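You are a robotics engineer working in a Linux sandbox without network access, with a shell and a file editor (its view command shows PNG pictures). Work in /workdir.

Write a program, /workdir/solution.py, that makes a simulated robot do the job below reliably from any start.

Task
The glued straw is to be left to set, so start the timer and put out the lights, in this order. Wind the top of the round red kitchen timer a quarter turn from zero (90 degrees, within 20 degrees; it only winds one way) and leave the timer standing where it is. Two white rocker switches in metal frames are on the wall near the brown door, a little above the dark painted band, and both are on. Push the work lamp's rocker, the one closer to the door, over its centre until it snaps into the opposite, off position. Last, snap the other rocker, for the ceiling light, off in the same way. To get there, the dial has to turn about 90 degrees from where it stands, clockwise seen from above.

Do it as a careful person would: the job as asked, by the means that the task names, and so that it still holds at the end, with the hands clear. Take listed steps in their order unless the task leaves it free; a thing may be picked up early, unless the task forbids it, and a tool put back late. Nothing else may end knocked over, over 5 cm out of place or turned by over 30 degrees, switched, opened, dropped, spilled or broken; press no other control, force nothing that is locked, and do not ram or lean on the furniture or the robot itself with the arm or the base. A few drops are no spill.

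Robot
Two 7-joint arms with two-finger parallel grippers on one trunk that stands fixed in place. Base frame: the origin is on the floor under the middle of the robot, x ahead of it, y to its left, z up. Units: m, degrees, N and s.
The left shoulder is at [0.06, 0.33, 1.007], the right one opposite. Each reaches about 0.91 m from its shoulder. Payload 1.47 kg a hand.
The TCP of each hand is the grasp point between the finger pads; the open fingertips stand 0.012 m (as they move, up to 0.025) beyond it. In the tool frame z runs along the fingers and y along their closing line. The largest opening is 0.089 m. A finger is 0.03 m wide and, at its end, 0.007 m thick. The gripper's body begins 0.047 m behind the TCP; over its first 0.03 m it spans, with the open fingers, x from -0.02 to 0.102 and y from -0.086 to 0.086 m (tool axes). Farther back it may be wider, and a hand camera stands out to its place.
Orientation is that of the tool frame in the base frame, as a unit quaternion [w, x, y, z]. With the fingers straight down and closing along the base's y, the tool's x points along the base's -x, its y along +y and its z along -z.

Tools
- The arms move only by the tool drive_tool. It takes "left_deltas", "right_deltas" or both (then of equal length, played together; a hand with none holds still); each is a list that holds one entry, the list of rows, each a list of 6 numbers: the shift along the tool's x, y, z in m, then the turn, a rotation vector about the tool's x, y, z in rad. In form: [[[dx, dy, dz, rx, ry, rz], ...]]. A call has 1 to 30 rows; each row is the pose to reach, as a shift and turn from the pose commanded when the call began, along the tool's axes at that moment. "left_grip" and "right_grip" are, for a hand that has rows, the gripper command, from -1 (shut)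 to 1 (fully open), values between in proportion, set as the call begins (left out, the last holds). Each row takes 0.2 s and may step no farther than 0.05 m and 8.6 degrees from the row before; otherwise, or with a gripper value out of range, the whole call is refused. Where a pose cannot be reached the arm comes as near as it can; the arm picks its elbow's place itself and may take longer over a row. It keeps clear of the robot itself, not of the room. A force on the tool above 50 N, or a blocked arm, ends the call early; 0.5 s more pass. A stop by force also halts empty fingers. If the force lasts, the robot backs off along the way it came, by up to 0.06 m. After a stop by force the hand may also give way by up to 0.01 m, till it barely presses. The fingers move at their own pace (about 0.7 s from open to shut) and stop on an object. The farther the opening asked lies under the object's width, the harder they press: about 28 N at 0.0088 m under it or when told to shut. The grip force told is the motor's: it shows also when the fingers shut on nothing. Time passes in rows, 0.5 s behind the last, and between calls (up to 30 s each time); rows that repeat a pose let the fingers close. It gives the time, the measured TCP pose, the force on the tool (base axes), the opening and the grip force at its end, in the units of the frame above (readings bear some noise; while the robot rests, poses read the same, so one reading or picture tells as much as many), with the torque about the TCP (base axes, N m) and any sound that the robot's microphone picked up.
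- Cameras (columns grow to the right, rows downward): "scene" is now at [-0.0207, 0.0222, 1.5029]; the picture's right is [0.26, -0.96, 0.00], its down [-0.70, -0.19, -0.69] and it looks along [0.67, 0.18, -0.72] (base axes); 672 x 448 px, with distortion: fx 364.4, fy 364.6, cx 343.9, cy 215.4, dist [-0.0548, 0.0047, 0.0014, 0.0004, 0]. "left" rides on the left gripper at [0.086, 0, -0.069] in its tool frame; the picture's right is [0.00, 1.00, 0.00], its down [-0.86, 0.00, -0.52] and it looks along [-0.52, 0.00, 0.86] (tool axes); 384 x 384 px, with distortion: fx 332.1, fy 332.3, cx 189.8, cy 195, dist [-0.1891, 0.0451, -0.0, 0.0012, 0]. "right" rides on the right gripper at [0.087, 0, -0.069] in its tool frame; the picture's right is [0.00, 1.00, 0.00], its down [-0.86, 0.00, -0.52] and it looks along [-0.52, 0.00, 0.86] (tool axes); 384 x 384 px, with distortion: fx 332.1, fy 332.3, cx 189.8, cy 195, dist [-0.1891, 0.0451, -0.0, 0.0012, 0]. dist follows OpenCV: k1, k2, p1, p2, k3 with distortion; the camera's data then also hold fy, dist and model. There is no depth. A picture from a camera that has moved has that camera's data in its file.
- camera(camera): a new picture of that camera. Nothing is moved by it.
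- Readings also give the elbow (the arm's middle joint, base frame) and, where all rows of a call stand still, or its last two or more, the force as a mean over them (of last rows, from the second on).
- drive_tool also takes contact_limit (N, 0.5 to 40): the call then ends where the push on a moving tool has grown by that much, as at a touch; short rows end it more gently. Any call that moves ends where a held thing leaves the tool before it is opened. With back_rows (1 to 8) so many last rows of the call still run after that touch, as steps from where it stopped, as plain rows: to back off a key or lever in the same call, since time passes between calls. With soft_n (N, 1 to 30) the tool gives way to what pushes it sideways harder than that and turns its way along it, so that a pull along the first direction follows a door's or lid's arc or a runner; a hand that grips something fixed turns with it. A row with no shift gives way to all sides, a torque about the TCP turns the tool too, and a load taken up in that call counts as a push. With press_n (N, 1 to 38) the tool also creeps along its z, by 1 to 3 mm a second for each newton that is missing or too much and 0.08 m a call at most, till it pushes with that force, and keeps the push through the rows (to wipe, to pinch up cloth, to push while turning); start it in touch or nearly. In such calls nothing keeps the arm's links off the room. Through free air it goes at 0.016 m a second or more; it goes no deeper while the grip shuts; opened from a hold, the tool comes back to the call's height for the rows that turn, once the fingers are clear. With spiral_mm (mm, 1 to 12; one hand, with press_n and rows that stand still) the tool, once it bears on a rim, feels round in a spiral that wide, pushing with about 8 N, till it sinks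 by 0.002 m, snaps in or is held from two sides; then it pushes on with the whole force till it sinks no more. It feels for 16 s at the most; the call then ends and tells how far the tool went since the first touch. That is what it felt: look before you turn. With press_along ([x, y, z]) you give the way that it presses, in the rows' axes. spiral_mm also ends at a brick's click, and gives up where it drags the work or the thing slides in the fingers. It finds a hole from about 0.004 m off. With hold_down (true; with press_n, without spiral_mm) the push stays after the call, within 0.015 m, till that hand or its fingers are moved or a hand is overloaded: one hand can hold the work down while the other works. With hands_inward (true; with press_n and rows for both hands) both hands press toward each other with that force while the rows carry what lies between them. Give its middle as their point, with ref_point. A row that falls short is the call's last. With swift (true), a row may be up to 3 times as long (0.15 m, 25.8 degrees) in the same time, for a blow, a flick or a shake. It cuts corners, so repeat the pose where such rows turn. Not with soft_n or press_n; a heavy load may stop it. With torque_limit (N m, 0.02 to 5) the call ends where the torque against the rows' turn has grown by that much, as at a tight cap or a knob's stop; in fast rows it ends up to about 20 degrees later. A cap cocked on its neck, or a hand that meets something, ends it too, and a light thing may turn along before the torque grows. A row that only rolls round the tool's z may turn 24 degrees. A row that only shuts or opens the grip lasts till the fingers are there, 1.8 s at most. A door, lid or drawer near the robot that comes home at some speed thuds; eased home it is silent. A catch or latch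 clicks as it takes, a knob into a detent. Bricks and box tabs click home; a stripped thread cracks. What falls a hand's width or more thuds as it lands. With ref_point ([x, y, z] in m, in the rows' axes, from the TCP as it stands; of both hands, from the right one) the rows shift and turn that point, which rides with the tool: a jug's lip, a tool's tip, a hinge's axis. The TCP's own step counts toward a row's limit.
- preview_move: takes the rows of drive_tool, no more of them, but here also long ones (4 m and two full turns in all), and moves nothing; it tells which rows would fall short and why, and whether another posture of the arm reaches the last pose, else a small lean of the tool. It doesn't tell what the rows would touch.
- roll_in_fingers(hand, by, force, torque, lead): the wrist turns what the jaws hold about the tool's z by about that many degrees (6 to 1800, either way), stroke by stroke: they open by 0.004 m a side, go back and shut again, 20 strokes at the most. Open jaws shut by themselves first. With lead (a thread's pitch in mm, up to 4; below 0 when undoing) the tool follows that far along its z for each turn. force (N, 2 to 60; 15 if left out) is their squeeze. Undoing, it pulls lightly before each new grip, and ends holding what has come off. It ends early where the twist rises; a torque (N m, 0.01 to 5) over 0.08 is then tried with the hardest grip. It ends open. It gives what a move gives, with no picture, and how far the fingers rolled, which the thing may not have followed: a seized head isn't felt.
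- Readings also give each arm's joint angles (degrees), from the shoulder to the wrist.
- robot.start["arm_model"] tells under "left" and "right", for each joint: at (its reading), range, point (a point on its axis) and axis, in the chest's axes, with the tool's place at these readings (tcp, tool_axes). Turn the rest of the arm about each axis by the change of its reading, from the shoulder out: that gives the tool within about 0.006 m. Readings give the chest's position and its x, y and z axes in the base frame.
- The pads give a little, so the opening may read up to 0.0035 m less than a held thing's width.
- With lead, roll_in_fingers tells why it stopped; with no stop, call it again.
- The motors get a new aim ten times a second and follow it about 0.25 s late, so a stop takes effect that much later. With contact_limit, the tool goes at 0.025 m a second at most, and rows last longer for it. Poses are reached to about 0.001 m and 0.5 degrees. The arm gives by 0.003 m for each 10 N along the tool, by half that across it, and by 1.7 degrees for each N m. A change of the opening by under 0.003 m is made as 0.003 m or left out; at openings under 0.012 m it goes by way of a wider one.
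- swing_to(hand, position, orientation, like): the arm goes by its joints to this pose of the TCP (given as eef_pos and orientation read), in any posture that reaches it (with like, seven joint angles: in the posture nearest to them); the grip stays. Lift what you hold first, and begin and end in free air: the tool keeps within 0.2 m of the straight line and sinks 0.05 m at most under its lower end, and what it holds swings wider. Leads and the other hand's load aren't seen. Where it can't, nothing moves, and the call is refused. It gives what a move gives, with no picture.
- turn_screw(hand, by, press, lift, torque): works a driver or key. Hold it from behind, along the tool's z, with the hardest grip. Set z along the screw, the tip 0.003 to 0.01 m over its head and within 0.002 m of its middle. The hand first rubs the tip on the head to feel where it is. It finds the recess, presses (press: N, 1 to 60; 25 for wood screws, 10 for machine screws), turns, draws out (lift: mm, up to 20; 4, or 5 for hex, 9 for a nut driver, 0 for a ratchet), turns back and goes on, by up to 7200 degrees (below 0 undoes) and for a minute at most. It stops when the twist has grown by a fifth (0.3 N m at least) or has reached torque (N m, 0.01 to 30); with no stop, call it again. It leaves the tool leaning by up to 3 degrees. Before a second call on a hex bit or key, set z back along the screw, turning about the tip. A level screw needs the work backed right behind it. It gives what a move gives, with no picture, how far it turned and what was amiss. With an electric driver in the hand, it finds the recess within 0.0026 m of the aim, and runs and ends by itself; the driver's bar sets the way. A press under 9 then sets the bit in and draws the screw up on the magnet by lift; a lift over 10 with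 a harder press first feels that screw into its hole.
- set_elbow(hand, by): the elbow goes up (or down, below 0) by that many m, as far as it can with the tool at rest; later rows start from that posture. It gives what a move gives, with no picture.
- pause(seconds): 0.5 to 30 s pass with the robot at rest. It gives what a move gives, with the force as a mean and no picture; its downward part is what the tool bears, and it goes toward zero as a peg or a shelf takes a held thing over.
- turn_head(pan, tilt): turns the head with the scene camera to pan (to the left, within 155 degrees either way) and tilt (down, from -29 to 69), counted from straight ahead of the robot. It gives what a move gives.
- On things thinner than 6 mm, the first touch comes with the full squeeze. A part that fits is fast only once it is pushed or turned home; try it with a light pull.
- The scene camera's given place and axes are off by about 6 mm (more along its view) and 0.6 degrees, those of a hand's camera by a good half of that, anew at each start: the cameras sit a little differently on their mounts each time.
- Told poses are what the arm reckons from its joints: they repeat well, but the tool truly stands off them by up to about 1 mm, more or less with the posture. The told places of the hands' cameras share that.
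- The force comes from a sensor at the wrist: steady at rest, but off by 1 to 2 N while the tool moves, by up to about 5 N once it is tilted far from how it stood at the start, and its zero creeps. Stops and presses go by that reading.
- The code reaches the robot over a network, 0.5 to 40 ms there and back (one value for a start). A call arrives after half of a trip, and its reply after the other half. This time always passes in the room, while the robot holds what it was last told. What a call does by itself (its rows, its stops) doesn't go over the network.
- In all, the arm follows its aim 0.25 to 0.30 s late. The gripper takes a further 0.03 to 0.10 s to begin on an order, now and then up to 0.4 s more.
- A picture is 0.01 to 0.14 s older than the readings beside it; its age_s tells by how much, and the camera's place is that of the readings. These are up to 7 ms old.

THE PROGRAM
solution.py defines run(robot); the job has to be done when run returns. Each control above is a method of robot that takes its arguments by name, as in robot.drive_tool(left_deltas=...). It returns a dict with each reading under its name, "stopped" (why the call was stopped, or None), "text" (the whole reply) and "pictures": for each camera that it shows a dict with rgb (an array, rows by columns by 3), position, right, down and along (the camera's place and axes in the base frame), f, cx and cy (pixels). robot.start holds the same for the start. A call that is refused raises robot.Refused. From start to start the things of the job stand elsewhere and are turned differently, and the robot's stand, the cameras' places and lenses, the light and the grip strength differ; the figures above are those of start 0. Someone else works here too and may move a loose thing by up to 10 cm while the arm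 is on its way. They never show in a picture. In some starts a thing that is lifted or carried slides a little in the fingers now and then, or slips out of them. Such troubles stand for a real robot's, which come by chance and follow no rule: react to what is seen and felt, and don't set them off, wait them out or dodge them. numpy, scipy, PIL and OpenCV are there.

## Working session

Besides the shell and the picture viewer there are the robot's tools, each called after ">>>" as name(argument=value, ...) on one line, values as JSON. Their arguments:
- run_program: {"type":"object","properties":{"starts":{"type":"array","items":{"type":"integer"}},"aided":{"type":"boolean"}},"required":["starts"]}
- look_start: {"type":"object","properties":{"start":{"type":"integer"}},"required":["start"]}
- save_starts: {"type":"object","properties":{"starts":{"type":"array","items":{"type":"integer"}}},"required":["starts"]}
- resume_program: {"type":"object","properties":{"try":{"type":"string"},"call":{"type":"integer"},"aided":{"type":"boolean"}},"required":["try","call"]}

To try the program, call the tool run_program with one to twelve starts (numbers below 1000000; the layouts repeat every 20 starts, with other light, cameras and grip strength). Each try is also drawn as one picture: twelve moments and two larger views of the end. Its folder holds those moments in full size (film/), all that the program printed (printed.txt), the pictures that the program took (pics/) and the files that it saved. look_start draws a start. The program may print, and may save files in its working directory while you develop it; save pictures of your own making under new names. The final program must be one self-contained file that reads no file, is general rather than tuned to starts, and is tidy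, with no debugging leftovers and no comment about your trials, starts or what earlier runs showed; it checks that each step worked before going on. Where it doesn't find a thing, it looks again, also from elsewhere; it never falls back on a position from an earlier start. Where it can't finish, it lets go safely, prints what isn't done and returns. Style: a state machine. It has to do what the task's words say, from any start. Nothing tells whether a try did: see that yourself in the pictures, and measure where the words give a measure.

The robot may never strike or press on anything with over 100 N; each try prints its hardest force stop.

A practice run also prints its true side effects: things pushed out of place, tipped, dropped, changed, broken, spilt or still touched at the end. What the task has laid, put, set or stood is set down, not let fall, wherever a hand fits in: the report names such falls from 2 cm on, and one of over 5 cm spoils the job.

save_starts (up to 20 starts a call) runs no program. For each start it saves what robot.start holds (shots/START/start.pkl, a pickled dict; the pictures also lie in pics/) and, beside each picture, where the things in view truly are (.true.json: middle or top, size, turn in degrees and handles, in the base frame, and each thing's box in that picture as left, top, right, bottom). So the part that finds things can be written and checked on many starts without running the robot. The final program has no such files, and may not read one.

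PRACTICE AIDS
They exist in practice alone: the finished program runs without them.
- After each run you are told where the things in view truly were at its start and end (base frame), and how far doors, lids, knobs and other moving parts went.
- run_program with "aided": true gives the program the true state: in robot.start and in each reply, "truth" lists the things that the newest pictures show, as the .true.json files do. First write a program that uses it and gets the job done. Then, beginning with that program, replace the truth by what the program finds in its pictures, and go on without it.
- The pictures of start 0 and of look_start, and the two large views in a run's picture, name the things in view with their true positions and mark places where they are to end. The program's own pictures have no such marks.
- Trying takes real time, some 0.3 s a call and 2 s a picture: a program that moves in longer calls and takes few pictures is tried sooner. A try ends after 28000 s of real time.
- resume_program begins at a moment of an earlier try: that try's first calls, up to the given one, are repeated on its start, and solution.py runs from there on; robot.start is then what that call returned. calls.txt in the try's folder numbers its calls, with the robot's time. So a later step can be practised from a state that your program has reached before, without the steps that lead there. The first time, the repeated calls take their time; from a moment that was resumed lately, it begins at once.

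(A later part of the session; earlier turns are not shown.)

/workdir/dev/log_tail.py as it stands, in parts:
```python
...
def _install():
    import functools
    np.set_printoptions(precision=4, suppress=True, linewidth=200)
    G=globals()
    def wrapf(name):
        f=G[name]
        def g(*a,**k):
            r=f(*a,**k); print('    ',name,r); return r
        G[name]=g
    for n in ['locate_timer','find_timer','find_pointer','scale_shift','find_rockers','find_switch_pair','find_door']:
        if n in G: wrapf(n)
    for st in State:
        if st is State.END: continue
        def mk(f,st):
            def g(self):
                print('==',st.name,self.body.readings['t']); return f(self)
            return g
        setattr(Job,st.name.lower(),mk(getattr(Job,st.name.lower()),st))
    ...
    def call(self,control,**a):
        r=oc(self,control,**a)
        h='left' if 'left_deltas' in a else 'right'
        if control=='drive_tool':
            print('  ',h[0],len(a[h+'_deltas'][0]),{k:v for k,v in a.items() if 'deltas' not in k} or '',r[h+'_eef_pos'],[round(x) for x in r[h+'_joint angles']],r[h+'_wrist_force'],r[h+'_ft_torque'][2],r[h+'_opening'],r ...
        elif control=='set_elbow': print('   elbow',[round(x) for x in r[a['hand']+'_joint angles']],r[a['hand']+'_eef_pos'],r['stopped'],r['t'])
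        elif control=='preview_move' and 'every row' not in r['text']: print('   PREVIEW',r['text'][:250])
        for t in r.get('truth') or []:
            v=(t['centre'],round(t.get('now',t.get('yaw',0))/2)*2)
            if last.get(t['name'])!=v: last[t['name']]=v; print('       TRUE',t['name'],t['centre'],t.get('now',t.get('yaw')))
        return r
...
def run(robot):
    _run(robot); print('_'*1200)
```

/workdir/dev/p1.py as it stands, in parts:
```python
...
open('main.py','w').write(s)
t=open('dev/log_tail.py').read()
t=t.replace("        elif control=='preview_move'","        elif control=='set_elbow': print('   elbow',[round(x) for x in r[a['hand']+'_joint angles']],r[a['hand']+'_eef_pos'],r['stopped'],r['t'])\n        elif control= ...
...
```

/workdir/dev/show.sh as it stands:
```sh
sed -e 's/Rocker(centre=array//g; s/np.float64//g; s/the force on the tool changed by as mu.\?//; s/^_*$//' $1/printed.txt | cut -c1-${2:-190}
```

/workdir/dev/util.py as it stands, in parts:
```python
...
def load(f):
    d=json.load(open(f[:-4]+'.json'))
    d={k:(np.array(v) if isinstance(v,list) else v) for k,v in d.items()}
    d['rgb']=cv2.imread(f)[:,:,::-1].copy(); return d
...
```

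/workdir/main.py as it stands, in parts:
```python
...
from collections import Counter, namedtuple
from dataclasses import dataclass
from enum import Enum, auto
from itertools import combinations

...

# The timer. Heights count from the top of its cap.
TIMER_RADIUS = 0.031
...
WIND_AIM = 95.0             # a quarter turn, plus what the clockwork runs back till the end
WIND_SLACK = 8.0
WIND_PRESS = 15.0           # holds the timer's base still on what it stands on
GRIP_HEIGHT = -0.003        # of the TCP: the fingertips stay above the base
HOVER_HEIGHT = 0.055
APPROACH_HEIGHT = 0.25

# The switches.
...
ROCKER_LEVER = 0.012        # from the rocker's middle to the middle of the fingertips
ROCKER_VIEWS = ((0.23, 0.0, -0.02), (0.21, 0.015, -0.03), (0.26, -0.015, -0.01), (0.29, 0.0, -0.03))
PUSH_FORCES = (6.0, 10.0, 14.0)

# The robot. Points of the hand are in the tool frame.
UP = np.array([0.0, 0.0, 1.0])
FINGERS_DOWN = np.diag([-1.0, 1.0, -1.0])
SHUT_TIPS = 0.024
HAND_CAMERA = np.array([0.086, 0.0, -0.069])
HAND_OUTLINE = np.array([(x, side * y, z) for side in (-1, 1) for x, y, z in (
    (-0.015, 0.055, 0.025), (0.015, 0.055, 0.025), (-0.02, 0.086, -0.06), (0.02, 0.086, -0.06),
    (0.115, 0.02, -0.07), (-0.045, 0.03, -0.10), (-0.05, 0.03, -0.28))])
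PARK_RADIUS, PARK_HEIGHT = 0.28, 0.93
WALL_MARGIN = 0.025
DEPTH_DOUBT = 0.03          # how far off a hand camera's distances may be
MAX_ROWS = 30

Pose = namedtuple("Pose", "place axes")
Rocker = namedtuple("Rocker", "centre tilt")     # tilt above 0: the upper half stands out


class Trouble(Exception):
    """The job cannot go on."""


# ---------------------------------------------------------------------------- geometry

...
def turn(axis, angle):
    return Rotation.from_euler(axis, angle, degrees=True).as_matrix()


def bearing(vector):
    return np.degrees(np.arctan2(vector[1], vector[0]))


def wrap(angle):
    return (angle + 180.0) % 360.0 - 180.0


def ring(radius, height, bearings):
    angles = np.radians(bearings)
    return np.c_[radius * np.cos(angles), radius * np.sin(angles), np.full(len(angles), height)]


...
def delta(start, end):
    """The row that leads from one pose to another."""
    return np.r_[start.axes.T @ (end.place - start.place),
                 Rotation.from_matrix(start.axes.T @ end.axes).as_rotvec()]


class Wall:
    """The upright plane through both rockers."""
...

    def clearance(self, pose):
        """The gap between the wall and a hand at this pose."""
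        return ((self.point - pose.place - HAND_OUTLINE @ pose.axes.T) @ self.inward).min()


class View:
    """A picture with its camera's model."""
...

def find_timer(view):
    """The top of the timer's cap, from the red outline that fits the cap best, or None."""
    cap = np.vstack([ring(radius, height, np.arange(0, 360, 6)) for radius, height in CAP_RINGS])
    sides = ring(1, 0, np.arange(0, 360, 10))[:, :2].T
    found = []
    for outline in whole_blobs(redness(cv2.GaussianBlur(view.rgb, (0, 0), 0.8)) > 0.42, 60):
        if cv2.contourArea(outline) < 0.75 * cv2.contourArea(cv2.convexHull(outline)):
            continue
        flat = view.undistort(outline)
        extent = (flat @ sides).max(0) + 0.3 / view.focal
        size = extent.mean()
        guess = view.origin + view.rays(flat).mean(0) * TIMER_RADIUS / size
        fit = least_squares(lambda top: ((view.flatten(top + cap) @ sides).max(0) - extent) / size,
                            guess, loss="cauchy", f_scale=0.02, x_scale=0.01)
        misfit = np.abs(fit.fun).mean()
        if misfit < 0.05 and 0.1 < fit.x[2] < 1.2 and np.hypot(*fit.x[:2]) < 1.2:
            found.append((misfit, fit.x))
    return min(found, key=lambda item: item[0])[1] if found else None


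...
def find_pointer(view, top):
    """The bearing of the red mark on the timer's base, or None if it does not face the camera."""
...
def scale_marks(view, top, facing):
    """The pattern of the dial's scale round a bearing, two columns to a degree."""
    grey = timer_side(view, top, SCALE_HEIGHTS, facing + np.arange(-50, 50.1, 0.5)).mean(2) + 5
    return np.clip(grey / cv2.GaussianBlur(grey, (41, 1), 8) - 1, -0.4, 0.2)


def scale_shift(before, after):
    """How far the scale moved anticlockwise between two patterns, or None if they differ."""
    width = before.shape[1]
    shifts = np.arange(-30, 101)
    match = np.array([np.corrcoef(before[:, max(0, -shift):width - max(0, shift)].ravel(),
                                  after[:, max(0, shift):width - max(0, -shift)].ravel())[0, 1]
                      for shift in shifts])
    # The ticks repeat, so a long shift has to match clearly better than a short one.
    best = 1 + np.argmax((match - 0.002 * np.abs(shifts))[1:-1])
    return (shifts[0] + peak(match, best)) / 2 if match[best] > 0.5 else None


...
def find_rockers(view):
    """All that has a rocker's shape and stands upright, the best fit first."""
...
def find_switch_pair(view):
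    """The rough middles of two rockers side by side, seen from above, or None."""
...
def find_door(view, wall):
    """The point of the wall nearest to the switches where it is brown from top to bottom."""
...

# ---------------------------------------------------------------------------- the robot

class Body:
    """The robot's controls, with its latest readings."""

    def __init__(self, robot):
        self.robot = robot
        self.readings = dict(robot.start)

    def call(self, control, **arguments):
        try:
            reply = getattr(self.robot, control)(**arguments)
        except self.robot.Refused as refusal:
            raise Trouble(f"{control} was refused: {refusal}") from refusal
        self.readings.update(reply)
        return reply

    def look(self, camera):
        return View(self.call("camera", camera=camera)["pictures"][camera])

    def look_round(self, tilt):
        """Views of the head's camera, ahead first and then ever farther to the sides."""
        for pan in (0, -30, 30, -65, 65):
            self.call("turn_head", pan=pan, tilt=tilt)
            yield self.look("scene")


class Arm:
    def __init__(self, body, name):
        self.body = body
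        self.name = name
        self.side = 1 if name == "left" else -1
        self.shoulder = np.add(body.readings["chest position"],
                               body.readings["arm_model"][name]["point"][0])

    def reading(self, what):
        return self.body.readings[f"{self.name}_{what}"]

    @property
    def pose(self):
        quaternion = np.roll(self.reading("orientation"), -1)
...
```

```bash
cd /workdir; cat > dev/kin.py <<'EOF'
import sys; sys.path[:0]=['.']
import pickle, numpy as np, json, main as M
from scipy.spatial.transform import Rotation as R
from scipy.optimize import least_squares
AM=pickle.load(open('shots/0/start.pkl','rb'))['arm_model']
def fk(h,q):
    m=AM[h]; p=np.array(m['tcp']); A=np.array(m['tool_axes']).T
    for i in range(6,-1,-1):
        r=R.from_rotvec(np.array(m['axis'][i])*np.radians(q[i]-m['at'][i])).as_matrix(); o=np.array(m['point'][i])
        p=o+r@(p-o); A=r@A
    return p+[0,0,1.007],A
def ik(h,p,A):
    def f(q):
        a,b=fk(h,q); return np.r_[(a-p)*1000,R.from_matrix(b.T@A).as_rotvec()*300,q[2]*0.02]
    o=least_squares(f,[40,10,0,100,0,50,-140.],max_nfev=60); return o.x,np.abs(o.fun[:6]).max()
if __name__=='__main__':
  for s,h in [(5,'right'),(2,'left'),(13,'left'),(19,'right'),(19,'left')]:
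    for t in json.load(open(f'shots/{s}/pics/000_scene.true.json'))['things'][1:3]:
        sq=M.bearing(np.array(t['axis']))+90; n=M.ring(1,0,[sq])[0]; c=np.array(t['centre'])
        L=M.wrap(M.bearing(c-np.array(AM[h]['point'][0]))-sq)
        o=[]
        for dip,lean,back in [(45,0,0.10),(45,0,0),(35,10,0),(25,20,0),(15,25,0)]:
            A=M.turn('ZY',(sq+np.clip(L,-lean,lean),dip-90))@M.FINGERS_DOWN
            q,e=ik(h,c-back*n-0.024*A[:,2]+[0,0,0.01],A)
            o.append('%4d %4d %4d %4d %s'%(q[1],q[3],q[4],q[5],'ok' if e<1 else 'XX'))
        print(s,h[0],t['name'][:4],' | '.join(o))
EOF
echo "J2 J4 J5 J6 for: view(45) | push 45/0 | 35/10 | 25/20 | 15/25"; python3 dev/kin.py; for s in 21 22 23 24 27 31 33 35 36 37; do echo -n "$s: "; grep -E "find_switch_pair" runs/005_start$s/printed.txt | cut -c22-120; done; grep -c "TRUE kitchen" runs/005*/printed.txt | tr '\n' ' '; grep -h press_n runs/005*/printed.txt
```

```text
J2 J4 J5 J6 for: view(45) | push 45/0 | 35/10 | 25/20 | 15/25
5 r work  -27  126  -36   49 ok |  -11  113  -32   41 ok |  -16  125  -37   20 ok |  -17  134  -39   -3 ok |  -14  143    0  -23 ok
5 r ceil   -5  104  -42   59 ok |    7   90  -38   53 ok |    0  105  -50   34 ok |   -2  113  -71   14 ok |  -39  119  -57  -28 ok
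2 l work    7   90  -38   53 ok |   23   69  -33   53 ok |   15   87  -42   31 ok |   12   97  -59    9 ok |   16  104   42  -20 ok
2 l ceil  -11  113  -32   41 ok |    5   95  -27   39 ok |    0  108  -29   17 ok |    0  119   -2   -4 ok |    2  124    0  -22 ok
13 l work   15   84    2   34 ok |   48   32    1   53 ok |   34   63    0   26 ok |   31   75    0    7 ok |   34   75  -56   -7 ok
13 l ceil   21   74   17   40 ok |   55   22    2   56 XX |   41   52    3   31 ok |   36   68    0   10 ok |   37   74  -21   -7 ok
19 r work   15   83  -24   41 ok |   42   41  -17   53 ok |   30   69  -13   25 ok |   27   81    0    5 ok |   29   88    0  -12 ok
19 r ceil   35   52  -29   57 ok |   56   22   -5   57 XX |   58   22   -5   47 XX |   42   58  -20   15 ok |   41   66  -26   -3 ok
19 l work   53   22   -8   67 XX |   58   22   -6   55 XX |   59   22   -4   44 XX |   53   39  -22   24 ok |   49   53  -33    3 ok
19 l ceil   20   76  -27   45 ok |   54   22   -5   61 XX |   35   61  -19   29 ok |   31   76    0    7 ok |   32   83    0  -10 ok
21:  [array([0.6312, 0.096 , 1.147 ]), array([ 0.6298, -0.0514,  1.147 ])]
22:  [array([ 0.6704, -0.0344,  1.1561]), array([0.6732, 0.1107, 1.1561])]
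23:  [array([ 0.6309, -0.1513,  1.1542]), array([ 0.6281, -0.0036,  1.1542])]
24:  [array([0.6265, 0.0549, 1.1464]), array([ 0.6264, -0.0912,  1.1464])]
27:  [array([0.6208, 0.0518, 1.1515]), array([ 0.6197, -0.0934,  1.1515])]
31:  [array([0.5603, 0.0408, 1.1638]), array([ 0.56  , -0.1044,  1.1638])]
33:  [array([ 0.6162, -0.2188,  1.1692]), array([ 0.7146, -0.1201,  1.1692])]
35:  [array([ 0.5614, -0.1479,  1.1646]), array([ 0.6629, -0.0473,  1.1646])]
36:  [array([0.6233, 0.0069, 1.1566]), array([ 0.6199, -0.1396,  1.1566])]
37:  [array([ 0.6258, -0.0588,  1.1458]), array([0.6236, 0.0889, 1.1458])]
runs/005_start21/printed.txt:4 runs/005_start22/printed.txt:2 runs/005_start23/printed.txt:3 runs/005_start24/printed.txt:3 runs/005_start27/printed.txt:2 runs/005_start31/printed.txt:3 runs/005_start33/printed.txt:4 runs/005_start35/printed.txt:2 runs/005_start36/printed.txt:3 runs/005_start37/printed.txt:2    r 29 {'press_n': 15.0} [0.4419, -0.0352, 0.523] [49, 63, -7, 108, 35, 11, -81] [-3.2, -2.0, 15.6] 0.02 0.0612 27.8   69.9
   r 29 {'press_n': 15.0} [0.4926, -0.1438, 0.5223] [31, 62, -4, 112, 25, 8, -89] [-4.9, -1.3, 16.1] 0.02 0.0612 27.9   71.7
   r 29 {'press_n': 15.0} [0.441, -0.1212, 0.5224] [34, 60, -1, 119, 30, 2, -88] [-3.5, -2.4, 14.9] 0.01 0.0615 27.8   71.2
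   l 29 {'press_n': 15.0} [0.4418, 0.1096, 0.5227] [27, 60, 1, 119, -16, 2, -144] [-3.5, 0.5, 16.5] 0.02 0.0621 27.5   65.9
   r 29 {'press_n': 15.0} [0.4398, -0.1995, 0.5224] [22, 58, 2, 125, 24, -4, -94] [-2.2, -0.7, 16.9] 0.01 0.0612 26.1   70.4
   r 29 {'press_n': 15.0} [0.4234, -0.0184, 0.5221] [48, 62, -4, 110, 25, 9, -71] [-4.0, -3.4, 16.0] 0.01 0.0615 27.7   72.4
   l 29 {'press_n': 15.0} [0.4412, 0.0962, 0.5225] [7, 64, 16, 111, -68, 16, -105] [-2.3, 1.7, 14.6] 0.02 0.0616 28.1   65.2
   l 29 {'press_n': 15.0} [0.442, 0.0961, 0.5224] [-124, -83, 137, 86, -104, -44, -28] [-2.5, 2.2, 13.8] 0.02 0.0616 26.5   63.6
   r 29 {'press_n': 15.0} [0.4398, -0.1893, 0.5226] [24, 58, 1, 124, 26, -3, -94] [-2.0, -2.4, 15.4] 0.01 0.0611 27.4   70.2
   l 29 {'press_n': 15.0} [0.4407, 0.1155, 0.5224] [27, 60, 0, 119, -13, 1, -147] [-3.1, 2.8, 15.3] 0.03 0.0621 27.8   65.5
```

```bash
cd /workdir; cat > dev/p2.py <<'EOF'
s=open('main.py').read()
def rep(a,b):
    global s
    assert s.count(a)==1,(s.count(a),a)
    s=s.replace(a,b)
a=s.index("# The timer. Heights"); b=s.index("# ---------------------------------------------------------------------------- geometry")
s=s[:a]+'''# The timer. Heights count from the top of its cap.
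TIMER_RADIUS = 0.031
CAP_RINGS = ((0.0306, -0.013), (0.0306, -0.0117), (0.0281, -0.005), (0.016, 0.0))
SCALE_HEIGHTS = (-0.0145, -0.0265)
POINTER_HEIGHTS = (-0.0315, -0.0375)
QUARTER_TURN, WIND_TOLERANCE = 90.0, 20.0
WIND_AIM = QUARTER_TURN + 5.0   # the clockwork runs back 6 degrees a minute
WIND_SLACK = 8.0
WIND_PRESS = 15.0               # holds the timer's base still on what it stands on
GRIP_HEIGHT = -0.003            # of the TCP: the fingertips stay above the base
HOVER_HEIGHT = 0.055
APPROACH_HEIGHTS = (0.25, 0.11)
INSPECTION_YAWS = (0, 60, 120, 180, 240, 300, 145, -60, -30, 30, -15, 15)

# The switches.
SWITCH_NAMES = ("work lamp", "ceiling light")   # in the order of the job, from the door outward
ROCKER_WIDTH, ROCKER_HEIGHT = 0.044, 0.056
ROCKER_LEVER = 0.018            # from the rocker's middle to where it is pushed
# Places of the hand's camera: before, beside and above a rocker.
ROCKER_VIEWS = ((0.23, 0.0, -0.015), (0.21, 0.01, -0.025), (0.26, -0.01, -0.005), (0.29, 0.0, -0.02))
# Attitudes of the hand, the best first: how far the fingers dip, and how far they may turn aside.
# A steep hand keeps the wrist well bent; a flat one reaches farther.
ATTITUDES = ((45, 0), (35, 10), (25, 18), (15, 18), (12, 35))
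PUSH_FORCES = (6.0, 8.0, 11.0, 14.0)

# The robot. Points of the hand are in the tool frame.
UP = np.array([0.0, 0.0, 1.0])
FINGERS_DOWN = np.diag([-1.0, 1.0, -1.0])
TIP_EDGE = np.array([-0.01, 0.0, 0.024])        # of the shut fingers, away from the camera
HAND_CAMERA = np.array([0.086, 0.0, -0.069])
HAND_OUTLINE = np.array([(x, side * y, z) for side in (-1, 1) for x, y, z in (
    (-0.015, 0.055, 0.025), (0.015, 0.055, 0.025), (-0.02, 0.086, -0.06), (0.02, 0.086, -0.06),
    (0.115, 0.02, -0.07), (-0.045, 0.03, -0.10), (-0.06, 0.05, -0.28))])
PARK_RADIUS, PARK_HEIGHT = 0.28, 0.93
WALL_MARGIN = 0.015
SWING_ROOM = 0.27               # how far a hand may stray while its arm changes posture
DEPTH_DOUBT = 0.03              # how far off a hand camera's distances may be
MAX_ROWS = 30

Pose = namedtuple("Pose", "place axes")
Rocker = namedtuple("Rocker", "centre tilt")    # tilt above 0: the upper half stands out


class Mishap(Exception):
    """A move went wrong; the step can be begun anew."""


class DeadEnd(Exception):
    """The job cannot go on."""


'''+s[b:]
s=s.replace("def find_timer(view)","def locate_timer(view)")
a=s.index("# ---------------------------------------------------------------------------- the robot")
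s=s[:a]+'''# ---------------------------------------------------------------------------- the robot

class Body:
    """The robot's controls, with its latest readings."""

    def __init__(self, robot):
        self.robot = robot
        self.readings = dict(robot.start)

    def call(self, control, **arguments):
        try:
            reply = getattr(self.robot, control)(**arguments)
        except self.robot.Refused as refusal:
            raise Mishap(f"{control} was refused: {refusal}") from refusal
        self.readings.update(reply)
        return reply

    def look(self, camera):
        return View(self.call("camera", camera=camera)["pictures"][camera])

    def look_round(self, tilt):
        """Views of the head's camera, ahead first and then ever farther to the sides."""
        for pan in (0, -30, 30, -65, 65):
            self.call("turn_head", pan=pan, tilt=tilt)
            yield self.look("scene")


class Arm:
    def __init__(self, body, name):
        self.body = body
        self.name = name
        self.side = 1 if name == "left" else -1
        self.shoulder = np.add(body.readings["chest position"],
                               body.readings["arm_model"][name]["point"][0])
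        self.first_posture = list(self.reading("joint angles"))

    def reading(self, what):
        return self.body.readings[f"{self.name}_{what}"]

    @property
    def pose(self):
        quaternion = np.roll(self.reading("orientation"), -1)
        return Pose(np.array(self.reading("eef_pos")), Rotation.from_quat(quaternion).as_matrix())

    def look(self):
        return self.body.look(self.name)

    def drive(self, rows, control="drive_tool", **options):
        rows = np.asarray(rows, float).tolist()
        return self.body.call(control, **{f"{self.name}_deltas": [rows]}, **options)

    def grip(self, command):
        self.drive(np.zeros((2, 6)), **{f"{self.name}_grip": command})

    def reaches(self, *poses):
        reply = self.drive([delta(self.pose, pose) for pose in poses], "preview_move")
        return "fall short" not in reply["text"]

    def is_at(self, pose, slack):
        row = delta(self.pose, pose)
        return np.linalg.norm(row[:3]) < slack and np.linalg.norm(row[3:]) < 10 * slack

    def move(self, pose, slack=0.003):
        """Go through free air in a straight line, starting and ending gently."""
        for _ in range(3):
            if self.is_at(pose, slack):
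                return
            row = delta(self.pose, pose)
            steps = max(np.linalg.norm(row[:3]) / 0.03, np.degrees(np.linalg.norm(row[3:])) / 5.3)
            part = min(1.0, (MAX_ROWS - 3) / steps)
            ease = (1 - np.cos(np.linspace(0, np.pi, int(steps * part) + 3)[1:])) / 2
            reply = self.drive(np.outer(np.r_[ease, 1] * part, row))
            if reply["stopped"]:
                raise Mishap(f"the {self.name} arm was {reply['stopped']}")
        if not self.is_at(pose, 3 * slack):
            raise Mishap(f"the {self.name} arm does not reach {pose.place.round(3)}")

    def shift(self, offset):
        self.move(Pose(self.pose.place + offset, self.pose.axes), slack=0.01)

    def feel(self, pose, force, step=0.002):
        """Creep toward a pose till the hand meets this force."""
        row = delta(self.pose, pose)
        count = int(np.clip(np.linalg.norm(row[:3]) / step, 2, MAX_ROWS))
        return self.drive(np.outer(np.arange(1, count + 1) / count, row), contact_limit=force)

    def straighten(self, may_swing):
        """Undo the twists that the joints gather on their way, as far as the arm agrees to."""
        twisted = np.abs(self.reading("joint angles"))[[2, 4]].max() > 90
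        if twisted and may_swing:
            with suppress(Mishap):
                self.body.call("swing_to", hand=self.name, position=self.reading("eef_pos"),
                               orientation=self.reading("orientation"), like=self.first_posture)
        with suppress(Mishap):
            self.body.call("set_elbow", hand=self.name, by=0.3)


# ---------------------------------------------------------------------------- the job

@dataclass
class Timer:
    top: np.ndarray = None      # the middle of its cap
    pointer: float = None       # the bearing of the mark on its base, if that can be seen
    marks: np.ndarray = None    # its scale as seen from the hand just before a stroke
    wound: float = 0.0
    followed: bool = True       # whether every stroke could be measured on the scale
    is_set: bool = False


@dataclass
class Switch:
    name: str
    centre: np.ndarray = None
    proud_half: float = 0.0     # 1 if the upper half stands out while it is on, -1 if the lower
    brightness: float = 0.0     # of the picture just before the first push
    clicked: bool = False
    is_off: bool = False
    tried: Counter = field(default_factory=Counter)     # pushes, by arm and attitude


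class State(Enum):
    LOWER_HANDS = auto()
    FIND_SWITCHES = auto()
    MEASURE_SWITCHES = auto()
    FIND_TIMER = auto()
    APPROACH_TIMER = auto()
    INSPECT_TIMER = auto()
    GRIP_DIAL = auto()
    WIND_DIAL = auto()
    CHECK_DIAL = auto()
    PUSH_ROCKER = auto()
    CHECK_ROCKER = auto()
    WITHDRAW = auto()
    RECOVER = auto()
    GIVE_UP = auto()
    END = auto()


class Job:
    def __init__(self, robot):
        self.body = Body(robot)
        self.arms = [Arm(self.body, "left"), Arm(self.body, "right")]
        self.attempts = Counter()
        self.wall = None
        self.timer = Timer()
        self.switches = [Switch(name) for name in SWITCH_NAMES]
        self.arm = None             # the arm at work; the other one is parked
        self.yaw = 0.0              # of its hand over the timer, not wrapped
        self.lean = 0.0             # of that hand toward its camera, to keep off a near wall
        self.stroke = 0.0           # the angle by which it is about to wind
        self.camera_error = None    # what its camera adds to a place at yaw 0

    def run(self):
        state = State.LOWER_HANDS
        while state is not State.END:
            try:
                state = getattr(self, state.name.lower())()
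            except (Mishap, DeadEnd) as trouble:
                print(f"In {state.name}: {trouble}.")
                if state is State.GIVE_UP:
                    state = State.END
                else:
                    state = State.RECOVER if isinstance(trouble, Mishap) else State.GIVE_UP
        self.report()

    def report(self):
        left = [] if self.timer.is_set else ["winding the timer a quarter turn"]
        left += [f"switching off the {switch.name}" for switch in self.switches if not switch.is_off]
        print(f"Not done: {', '.join(left)}." if left else "The job is done.")

    def attempt(self, what, most):
        """Count a try at something and tell how many went before it."""
        self.attempts[what] += 1
        if self.attempts[what] > most:
            raise DeadEnd(f"could not {what} in {most} tries")
        return self.attempts[what] - 1

    # ------------------------------------------------------------------------ sharing the room

    def park(self, arm):
        """Bring a hand before its own shoulder, as far out as the wall allows."""
        spots = ring(PARK_RADIUS, PARK_HEIGHT, -arm.side * np.arange(0, 51, 10))
        poses = [Pose(arm.shoulder * (1, 1, 0) + spot, FINGERS_DOWN) for spot in spots]
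        best = max(poses, key=lambda pose: min(self.wall.clearance(pose), 0.08))
        arm.move(best, slack=0.02)
        arm.straighten(may_swing=self.wall.clearance(best) > SWING_ROOM)

    def employ(self, arm):
        """Make this the working arm, with the other one out of its way."""
        if arm is not self.arm:
            self.park(next(other for other in self.arms if other is not arm))
            self.arm = arm

    def arms_for(self, point):
        """Both arms; first the one that comes at a point more squarely to the wall."""
        before = point - 0.35 * self.wall.inward
        return sorted(self.arms, key=lambda arm: np.linalg.norm(arm.shoulder - before))

    def let_go(self):
        """Release what the working hand holds and draw it back along its fingers."""
        if self.arm is None:
            return
        if self.arm.reading("opening") > 0.01:
            self.arm.grip(1)
        if self.arm.pose.place[2] < PARK_HEIGHT - 0.1:
            self.arm.shift(0.15 * UP)
        elif self.wall.clearance(self.arm.pose) < 0.06:
            self.arm.shift(-0.08 * self.wall.inward)
        self.arm.grip(1)

    # ------------------------------------------------------------------------ at the switches

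    def next_switch(self):
        return next((switch for switch in self.switches if not switch.is_off), None)

    def hand_axes(self, switch, arm, attitude):
        dip, most_aside = attitude
        square = bearing(self.wall.inward)
        aside = np.clip(wrap(bearing(switch.centre - arm.shoulder) - square), -most_aside, most_aside)
        return turn("ZY", (square + aside, dip - 90)) @ FINGERS_DOWN

    def view_pose(self, switch, axes, place):
        back, aside, above = place
        camera = switch.centre - back * self.wall.inward + aside * self.wall.along + above * UP
        return Pose(camera - axes @ HAND_CAMERA, axes)

    def push_pose(self, switch, axes, depth):
        edge = switch.centre + switch.proud_half * ROCKER_LEVER * UP + depth * self.wall.inward
        return Pose(edge - axes @ TIP_EDGE, axes)

    def plan_push(self, switch):
        """An arm and an attitude that reach through the whole push, untried ones first."""
        options = product(self.arms_for(self.wall.point), ATTITUDES)
        depths = np.linspace(-0.1, DEPTH_DOUBT, 14)
        for arm, attitude in sorted(options, key=lambda option: switch.tried[option]):
            axes = self.hand_axes(switch, arm, attitude)
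            if arm.reaches(*(self.push_pose(switch, axes, depth) for depth in depths)):
                return arm, attitude
        raise Mishap(f"no arm reaches the {switch.name}'s switch")

    def rocker_sightings(self, switch):
        """Look at a rocker from one place after another, keeping track of where it is.
        Yields each view and the half that stands out, or 0 where the view does not show that."""
        for place in ROCKER_VIEWS:
            poses = (self.view_pose(switch, self.hand_axes(switch, self.arm, attitude), place)
                     for attitude in ATTITUDES)
            pose = next(filter(self.arm.reaches, poses), None)
            if pose is None:
                continue
            self.arm.move(pose, slack=0.006)
            view = self.arm.look()
            half = 0
            for rocker in find_rockers(view):
                error = rocker.centre - switch.centre
                aside = abs(error @ self.wall.along)
                if np.linalg.norm(error) < (DEPTH_DOUBT if switch.proud_half else 0.12) and aside < 0.06:
                    switch.centre = rocker.centre
                    # From off to a side, the rocker's flanks falsify its tilt.
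                    if np.hypot(aside, error[2]) < 0.02 and 2.5 < abs(rocker.tilt) < 13:
                        half = np.sign(rocker.tilt)
                    break
            yield view, half

    # ------------------------------------------------------------------------ at the timer

    def over_timer(self, yaw, height=HOVER_HEIGHT, back=0.0):
        """The hand above the timer, set back toward its camera's side."""
        return Pose(self.timer.top + turn("z", yaw) @ (-back, 0, height),
                    turn("ZY", (yaw, -self.lean)) @ FINGERS_DOWN)

    def sweep(self, start, end, height=HOVER_HEIGHT):
        yaws = np.linspace(start, end, int(abs(end - start) / 15) + 2)
        return [self.over_timer(yaw, height) for yaw in yaws]

    def is_clear(self, poses):
        return min(map(self.wall.clearance, poses)) > WALL_MARGIN

    def swivel(self, yaw, back=0.0, onward=()):
        """Turn the hovering hand to a yaw, the long way round if need be. It stays, and False
        is returned, if the wall or the joints bar the way there or on to the onward poses."""
        goal = self.over_timer(yaw, back=back)
        way = self.sweep(self.yaw, yaw)[1:]
        if not (self.is_clear([*way, goal, *onward]) and self.arm.reaches(*way[::2], goal, *onward)):
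            return False
        for pose in way[9:-1:10] + [goal]:
            self.arm.move(pose)
        self.yaw = yaw
        return True

    def timer_sightings(self, yaws):
        """Look at the timer's side from each yaw that is free: the view, and the top or None."""
        for yaw in yaws:
            if self.swivel(yaw, back=0.03) or self.swivel(yaw):
                view = self.arm.look()
                yield view, locate_timer(view)

    def is_in_place(self, top):
        """Whether a top seen just now stands on the timer's known axis."""
        if top is None:
            return False
        error = top - turn("z", self.yaw) @ self.camera_error - self.timer.top
        return np.hypot(*error[:2]) < (0.008 if self.timer.wound else 0.004)

    def line_up(self):
        """Swivel to where the longest winding stroke that fits begins, and return its angle."""
        side = self.arm.side
        middles = sorted(side * np.arange(-50, 151, 10), key=lambda middle: abs(middle - 40 * side))
        for angle in (WIND_AIM - self.timer.wound) / np.array([1, 2, 3, 5]):
            for middle in middles:
                first = middle + angle / 2
                if self.swivel(first, onward=self.sweep(first, first - angle, GRIP_HEIGHT)):
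                    return angle
        raise Mishap("there is no room to turn the dial")

    def read_scale(self):
        """The dial's scale as the hand sees it, or None if the timer is not in its place."""
        view = self.arm.look()
        top = locate_timer(view)
        return scale_marks(view, top, self.yaw + 180) if self.is_in_place(top) else None

    def read_pointer(self):
        """The present bearing of the base's mark, or None if it is not seen."""
        side = self.arm.side
        yaws = self.timer.pointer - 180 - np.array([0, 35, -35, 80])
        for view, top in self.timer_sightings(side * ((side * yaws + 60) % 360 - 60)):
            pointer = find_pointer(view, top) if self.is_in_place(top) else None
            if pointer is not None:
                return pointer
        return None

    def is_ticking(self):
        """Whether the scale creeps back, as it does only while the timer is wound."""
        before = self.read_scale()
        for _ in range(3):
            self.body.call("pause", seconds=7)
            if (scale_shift(before, self.read_scale()) or 0.0) > 0.4:
                return True
        return False

    def leave_timer(self):
        self.swivel(np.clip(self.yaw, -60, 60))
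        self.arm.shift((self.timer.top[2] + APPROACH_HEIGHTS[0] - self.arm.pose.place[2]) * UP
                       - 0.03 * self.wall.inward)
        self.park(self.arm)

    # ------------------------------------------------------------------------ the states

    def lower_hands(self):
        """Straight down, the hands leave the head's view without nearing the unmeasured wall."""
        for arm in self.arms:
            arm.move(Pose(np.r_[arm.pose.place[:2], PARK_HEIGHT], FINGERS_DOWN), slack=0.03)
            arm.straighten(may_swing=False)
        return State.FIND_SWITCHES

    def find_switches(self):
        """The head finds the two switches roughly, and which of them is nearer to the door."""
        tilts = (30, 45, 15)
        pair = None
        for view in self.body.look_round(tilts[self.attempt("find the switches and the door", 3)]):
            pair = pair or find_switch_pair(view)
            door = find_door(view, Wall(*pair)) if pair else None
            if door is not None:
                self.wall = Wall(*pair)
                pair.sort(key=lambda centre: np.linalg.norm(centre - door))
                self.switches = [Switch(name, centre) for name, centre in zip(SWITCH_NAMES, pair)]
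                return State.MEASURE_SWITCHES
        return State.FIND_SWITCHES

    def measure_switches(self):
        """A hand sees both rockers from near by while the lights are on, and so fixes the wall."""
        self.employ(self.arms_for(self.wall.point)[0])
        error = np.zeros(3)
        for switch in self.switches:
            rough = switch.centre
            switch.centre = rough + error
            switch.proud_half = next((half for _, half in self.rocker_sightings(switch) if half), 0)
            if not switch.proud_half:
                self.park(self.arm)
                return State.FIND_SWITCHES
            error = switch.centre - rough
        self.wall.point = np.mean([switch.centre for switch in self.switches], axis=0)
        self.park(self.arm)
        return State.FIND_TIMER

    def find_timer(self):
        self.attempt("find the timer", 6)
        for view in chain(self.body.look_round(55), (arm.look() for arm in self.arms)):
            self.timer.top = locate_timer(view)
            if self.timer.top is not None:
                return State.APPROACH_TIMER
        for arm in self.arms:
            self.park(arm)
        return State.FIND_TIMER

    def approach_timer(self):
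        """Come down over the timer in stages, following it with the hand's camera."""
        self.employ(self.arms_for(self.timer.top)[0])
        side = self.arm.side
        self.yaw = side * np.clip(side * bearing(self.wall.inward), -50, 90)
        for height in APPROACH_HEIGHTS:
            self.lean = 15 if self.wall.gap(self.timer.top) < 0.1 else 0
            pose = self.over_timer(self.yaw, height, back=height * (0.3 if self.lean else -0.1))
            too_near = max(0.0, 3 * WALL_MARGIN - self.wall.clearance(pose))
            self.arm.move(Pose(pose.place - too_near * self.wall.inward, pose.axes), slack=0.02)
            top = locate_timer(self.arm.look())
            if top is None:
                self.park(self.arm)
                return State.FIND_TIMER
            self.timer.top = top
        return State.INSPECT_TIMER

    def inspect_timer(self):
        """Look round the timer for its base's mark. The views also give its true axis,
        since the camera's error turns with the hand and the timer does not."""
        self.attempt("get hold of the dial", 8)
        timer = self.timer
        timer.pointer = None
        tops, equations = [], []
        for view, top in self.timer_sightings(self.arm.side * np.array(INSPECTION_YAWS)):
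            if top is None or np.linalg.norm(top - timer.top) > 0.04:
                self.leave_timer()
                return State.FIND_TIMER
            tops.append(top)
            equations.append(np.c_[np.eye(3), turn("z", self.yaw)[:, :2]])
            if timer.pointer is None:
                timer.pointer = find_pointer(view, top)
            if len(tops) >= (6 if timer.pointer is None else 3):
                break
        if not tops:
            raise Mishap("there is no room for the hand over the timer")
        # The last two equations keep the camera's error small where the views hardly differ.
        matrix = np.vstack(equations + [0.05 * np.eye(5)[3:]])
        seen = np.r_[np.ravel(tops), 0, 0]
        solution = np.linalg.lstsq(matrix, seen, rcond=None)[0]
        if np.abs(matrix @ solution - seen).max() > 0.003:
            timer.top = tops[-1]
            return State.INSPECT_TIMER
        timer.top, self.camera_error = solution[:3], np.r_[solution[3:], 0]
        return State.GRIP_DIAL if timer.wound < WIND_AIM - WIND_SLACK else State.CHECK_DIAL

    def grip_dial(self):
        """Feel the cap's height with the shut fingers, then take the dial from above."""
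        arm, timer = self.arm, self.timer
        self.stroke = self.line_up()
        hover = self.over_timer(self.yaw)
        arm.grip(-1)
        touched = arm.feel(self.over_timer(self.yaw, TIP_EDGE[2] - DEPTH_DOUBT), 3.0)["stopped"]
        height = arm.pose.place[2] - TIP_EDGE[2] - timer.top[2] + GRIP_HEIGHT
        arm.move(hover)
        arm.grip(1)
        if touched and not arm.feel(self.over_timer(self.yaw, height), 4.0, step=0.003)["stopped"]:
            timer.marks = self.read_scale()
            if timer.marks is not None:
                arm.grip(-1)
                if abs(arm.reading("opening") - 2 * TIMER_RADIUS) < 0.006:
                    return State.WIND_DIAL
                arm.grip(1)
        arm.move(hover)
        return State.INSPECT_TIMER

    def wind_dial(self):
        """Turn clockwise while pressing down, let go, and see whether the scale came along."""
        arm, timer = self.arm, self.timer
        start = arm.pose
        down = start.axes.T @ -UP
        shares = np.r_[np.zeros(6), np.linspace(0, 1, min(int(self.stroke / 5) + 2, 22)), 1, 1]
        arm.drive(np.outer(shares, np.r_[0, 0, 0, np.radians(self.stroke) * down]),
                  press_n=WIND_PRESS, press_along=down.tolist())
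        turned = np.degrees(delta(start, arm.pose)[3:] @ down)
        self.yaw -= turned
        timer.wound += turned
        timer.top = timer.top + (arm.pose.place - start.place) * (1, 1, 0)
        arm.grip(1)
        slip = scale_shift(timer.marks, self.read_scale())
        if slip is None:
            timer.followed = False
        else:
            timer.wound -= slip
        arm.move(self.over_timer(self.yaw))
        return State.CHECK_DIAL

    def check_dial(self):
        """What the base turned along does not count as wound. Where the scale or the base's
        mark could not be read, the timer must be seen to run."""
        timer = self.timer
        if timer.pointer is not None:
            before, timer.pointer = timer.pointer, self.read_pointer()
            if timer.pointer is not None:
                timer.wound -= wrap(before - timer.pointer)
        if timer.wound < WIND_AIM - WIND_SLACK:
            self.attempt("wind the dial far enough", 8)
            return State.GRIP_DIAL
        if timer.wound > QUARTER_TURN + WIND_TOLERANCE:
            raise DeadEnd(f"the timer is wound by {timer.wound:.0f} degrees and cannot be turned back")
        if (timer.pointer is None or not timer.followed) and not self.is_ticking():
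            raise Mishap("the timer is not seen to run")
        timer.is_set = True
        print(f"The timer is wound by {timer.wound:.0f} degrees.")
        self.leave_timer()
        return State.PUSH_ROCKER

    def push_rocker(self):
        """Push the half that stood out while on; to push it once more changes nothing."""
        switch = self.next_switch()
        force = PUSH_FORCES[self.attempt(f"switch off the {switch.name}", len(PUSH_FORCES))]
        self.employ(self.arms_for(self.wall.point)[0])
        arm, attitude = self.plan_push(switch)
        switch.tried[arm, attitude] += 1
        self.employ(arm)
        for view, half in self.rocker_sightings(switch):
            switch.brightness = switch.brightness or view.rgb.mean()
            if half:
                break
        axes = self.hand_axes(switch, arm, attitude)
        ready = self.push_pose(switch, axes, -DEPTH_DOUBT)
        arm.grip(-1)
        arm.move(ready, slack=0.002)
        reply = arm.feel(self.push_pose(switch, axes, DEPTH_DOUBT), force)
        switch.clicked |= "click" in reply["text"]
        arm.move(ready, slack=0.005)
        arm.grip(1)
        return State.CHECK_ROCKER

    def check_rocker(self):
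        """Two of three signs must agree: it clicked, it is darker, the other half stands out."""
        switch = self.next_switch()
        for view, half in self.rocker_sightings(switch):
            signs = (switch.clicked, view.rgb.mean() < 0.85 * switch.brightness,
                     half == -switch.proud_half)
            switch.is_off = sum(signs) >= 2
            if half or switch.is_off:
                break
        if switch.is_off:
            print(f"The {switch.name} is off.")
        return State.PUSH_ROCKER if self.next_switch() else State.WITHDRAW

    def withdraw(self):
        self.park(self.arm)
        return State.END

    def recover(self):
        """Get clear of everything and take the job up at its first unfinished step."""
        self.attempt("get past a mishap", 4)
        self.let_go()
        if self.arm:
            self.park(self.arm)
        if not all(switch.proud_half for switch in self.switches):
            return State.FIND_SWITCHES
        if not self.timer.is_set:
            return State.FIND_TIMER
        return State.PUSH_ROCKER if self.next_switch() else State.END

    def give_up(self):
        self.let_go()
        return State.END


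def run(robot):
    Job(robot).run()
'''
rep("from dataclasses import dataclass\n","from contextlib import suppress\nfrom dataclasses import dataclass, field\n")
rep("import combinations","import chain, combinations, product")
rep('''    def clearance(self, pose):
        """The gap between the wall and a hand at this pose."""
        return ((self.point - pose.place - HAND_OUTLINE @ pose.axes.T) @ self.inward).min()
''','''    def gap(self, points):
        return (self.point - points) @ self.inward

    def clearance(self, pose):
        """The gap between the wall and a hand at this pose."""
        return self.gap(pose.place + HAND_OUTLINE @ pose.axes.T).min()
''')
rep('''or None if they differ."""
''','''or None if it cannot be told."""
    if before is None or after is None:
        return None
''')
open('main.py','w').write(s)
t=open('dev/log_tail.py').read()
t=t.replace("    G=globals()\n","    G=globals()\n    import builtins\n    F=open('log.txt','w')\n    def print(*a): builtins.print(*a,file=F,flush=True)\n    def both(*a): print(*a); builtins.print(*a)\n    G['print']=both; G['_log']=print\n").replace("; print('_'*1200)","").replace("control=='set_elbow': print('   elbow'","control in ('set_elbow','swing_to'): print('  ',control").replace("r=oc(self,control,**a)\n","try: r=oc(self,control,**a)\n        except Mishap as m:\n            print('   REFUSED',m); raise\n")
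open('dev/log_tail.py','w').write(t)
EOF
python3 dev/p2.py && cat main.py dev/log_tail.py > solution.py; python3 -c "import main"; sed -i 's/printed.txt/log.txt/' dev/show.sh
```

```text
(no output)
```

>>> run_program(starts=[33,39,45,55,42,48])

```text
start 33: the program ran to its end; ended at 144 s after 116 calls; force stops 0; side effects: none; picture: runs/006_start33/film.png
truly, at the start (base frame, m): dial middle [0.441, 0.097, 0.511], turned to 0.0 degrees (shut 0.0, open 355.0); work lamp switch rocker middle [0.661, -0.237, 1.143], turned to 7.0 degrees (shut -7.0, open 7.0); ceiling light switch rocker middle [0.768, -0.131, 1.143], turned to 7.0 degrees (shut -7.0, open 7.0)
truly, at the end (base frame, m): dial middle [0.441, 0.097, 0.511], turned to 87.2 degrees (shut 0.0, open 355.0); work lamp switch rocker middle [0.661, -0.237, 1.143], turned to 7.0 degrees (shut -7.0, open 7.0); ceiling light switch rocker middle [0.768, -0.131, 1.143], turned to 7.0 degrees (shut -7.0, open 7.0)
truly, parts that move: dial turns from 0 (shut) to 355 (open) degrees: 0 at the start, 0 to 94.7 on the way, 87.2 at the end; work lamp switch rocker turns from -7 (shut) to 7 (open) degrees: 7 at the start, 7 to 7 on the way, 7 at the end; ceiling light switch rocker turns from -7 (shut) to 7 (open) degrees: 7 at the start, 7 to 7 on the way, 7 at the end
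The timer is wound by 94 degrees.
In PUSH_ROCKER: no arm reaches the work lamp's switch.
In PUSH_ROCKER: no arm reaches the work lamp's switch.
In PUSH_ROCKER: could not switch off the work lamp in 4 tries.
Not done: switching off the work lamp, switching off the ceiling light.

start 39: the program ran to its end; ended at 133 s after 86 calls; force stops 0; side effects: none; picture: runs/006_start39/film.png
truly, at the start (base frame, m): dial middle [0.497, -0.02, 0.511], turned to 0.0 degrees (shut 0.0, open 355.0); work lamp switch rocker middle [0.836, -0.1, 1.143], turned to 7.0 degrees (shut -7.0, open 7.0); ceiling light switch rocker middle [0.836, 0.05, 1.143], turned to 7.0 degrees (shut -7.0, open 7.0)
truly, at the end (base frame, m): dial middle [0.499, -0.018, 0.511], turned to 88.8 degrees (shut 0.0, open 355.0); work lamp switch rocker middle [0.836, -0.1, 1.143], turned to -7.0 degrees (shut -7.0, open 7.0); ceiling light switch rocker middle [0.836, 0.05, 1.143], turned to -7.0 degrees (shut -7.0, open 7.0)
truly, parts that move: dial turns from 0 (shut) to 355 (open) degrees: 0 at the start, 0 to 94.9 on the way, 88.8 at the end; work lamp switch rocker turns from -7 (shut) to 7 (open) degrees: 7 at the start, -7 to 7 on the way, -7 at the end; ceiling light switch rocker turns from -7 (shut) to 7 (open) degrees: 7 at the start, -7 to 7 on the way, -7 at the end
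The timer is wound by 95 degrees.
The work lamp is off.
The ceiling light is off.
The job is done.

start 45: the program ran to its end; ended at 129 s after 83 calls; force stops 0; side effects: none; picture: runs/006_start45/film.png
truly, at the start (base frame, m): dial middle [0.431, -0.02, 0.511], turned to 0.0 degrees (shut 0.0, open 355.0); work lamp switch rocker middle [0.586, -0.1, 1.143], turned to 7.0 degrees (shut -7.0, open 7.0); ceiling light switch rocker middle [0.585, 0.05, 1.143], turned to 7.0 degrees (shut -7.0, open 7.0)
truly, at the end (base frame, m): dial middle [0.433, -0.019, 0.511], turned to 87.7 degrees (shut 0.0, open 355.0); work lamp switch rocker middle [0.586, -0.1, 1.143], turned to -7.0 degrees (shut -7.0, open 7.0); ceiling light switch rocker middle [0.585, 0.05, 1.143], turned to -7.0 degrees (shut -7.0, open 7.0)
truly, parts that move: dial turns from 0 (shut) to 355 (open) degrees: 0 at the start, 0 to 93.3 on the way, 87.7 at the end; work lamp switch rocker turns from -7 (shut) to 7 (open) degrees: 7 at the start, -7 to 7 on the way, -7 at the end; ceiling light switch rocker turns from -7 (shut) to 7 (open) degrees: 7 at the start, -7 to 7 on the way, -7 at the end
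The timer is wound by 94 degrees.
The work lamp is off.
The ceiling light is off.
The job is done.

start 55: the program ran to its end; ended at 251 s after 172 calls; force stops 0; side effects: none; picture: runs/006_start55/film.png
truly, at the start (base frame, m): dial middle [0.441, 0.097, 0.511], turned to 0.0 degrees (shut 0.0, open 355.0); work lamp switch rocker middle [0.591, -0.167, 1.143], turned to 7.0 degrees (shut -7.0, open 7.0); ceiling light switch rocker middle [0.697, -0.061, 1.143], turned to 7.0 degrees (shut -7.0, open 7.0)
truly, at the end (base frame, m): dial middle [0.441, 0.097, 0.511], turned to 0.6 degrees (shut 0.0, open 355.0); work lamp switch rocker middle [0.591, -0.167, 1.143], turned to 7.0 degrees (shut -7.0, open 7.0); ceiling light switch rocker middle [0.697, -0.061, 1.143], turned to 7.0 degrees (shut -7.0, open 7.0); kitchen timer middle [0.441, 0.097, 0.48], turned 45.0 degrees; oak stool middle [0.441, 0.097, 0.231], turned 45.0 degrees
truly, parts that move: dial turns from 0 (shut) to 355 (open) degrees: 0 at the start, 0 to 0.6 on the way, 0.6 at the end; work lamp switch rocker turns from -7 (shut) to 7 (open) degrees: 7 at the start, 7 to 7 on the way, 7 at the end; ceiling light switch rocker turns from -7 (shut) to 7 (open) degrees: 7 at the start, 7 to 7 on the way, 7 at the end
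In INSPECT_TIMER: could not get hold of the dial in 8 tries.
Not done: winding the timer a quarter turn, switching off the work lamp, switching off the ceiling light.

start 42: the program ran to its end; ended at 129 s after 88 calls; force stops 0; side effects: none; picture: runs/006_start42/film.png
truly, at the start (base frame, m): dial middle [0.49, -0.143, 0.511], turned to 0.0 degrees (shut 0.0, open 355.0); work lamp switch rocker middle [0.686, -0.05, 1.143], turned to 7.0 degrees (shut -7.0, open 7.0); ceiling light switch rocker middle [0.685, 0.1, 1.143], turned to 7.0 degrees (shut -7.0, open 7.0)
truly, at the end (base frame, m): dial middle [0.491, -0.142, 0.511], turned to 89.2 degrees (shut 0.0, open 355.0); work lamp switch rocker middle [0.686, -0.05, 1.143], turned to -7.0 degrees (shut -7.0, open 7.0); ceiling light switch rocker middle [0.685, 0.1, 1.143], turned to -7.0 degrees (shut -7.0, open 7.0)
truly, parts that move: dial turns from 0 (shut) to 355 (open) degrees: 0 at the start, 0 to 94.7 on the way, 89.2 at the end; work lamp switch rocker turns from -7 (shut) to 7 (open) degrees: 7 at the start, -7 to 7 on the way, -7 at the end; ceiling light switch rocker turns from -7 (shut) to 7 (open) degrees: 7 at the start, -7 to 7 on the way, -7 at the end
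The timer is wound by 95 degrees.
The work lamp is off.
The ceiling light is off.
The job is done.

start 48: the program ran to its end; ended at 125 s after 85 calls; force stops 0; side effects: none; picture: runs/006_start48/film.png
truly, at the start (base frame, m): dial middle [0.44, 0.081, 0.511], turned to 0.0 degrees (shut 0.0, open 355.0); work lamp switch rocker middle [0.636, -0.05, 1.143], turned to 7.0 degrees (shut -7.0, open 7.0); ceiling light switch rocker middle [0.636, 0.1, 1.143], turned to 7.0 degrees (shut -7.0, open 7.0)
truly, at the end (base frame, m): dial middle [0.441, 0.08, 0.511], turned to 88.2 degrees (shut 0.0, open 355.0); work lamp switch rocker middle [0.636, -0.05, 1.143], turned to -7.0 degrees (shut -7.0, open 7.0); ceiling light switch rocker middle [0.636, 0.1, 1.143], turned to -7.0 degrees (shut -7.0, open 7.0)
truly, parts that move: dial turns from 0 (shut) to 355 (open) degrees: 0 at the start, 0 to 94 on the way, 88.2 at the end; work lamp switch rocker turns from -7 (shut) to 7 (open) degrees: 7 at the start, -7 to 7 on the way, -7 at the end; ceiling light switch rocker turns from -7 (shut) to 7 (open) degrees: 7 at the start, -7 to 7 on the way, -7 at the end
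The timer is wound by 95 degrees.
The work lamp is off.
The ceiling light is off.
The job is done.
```

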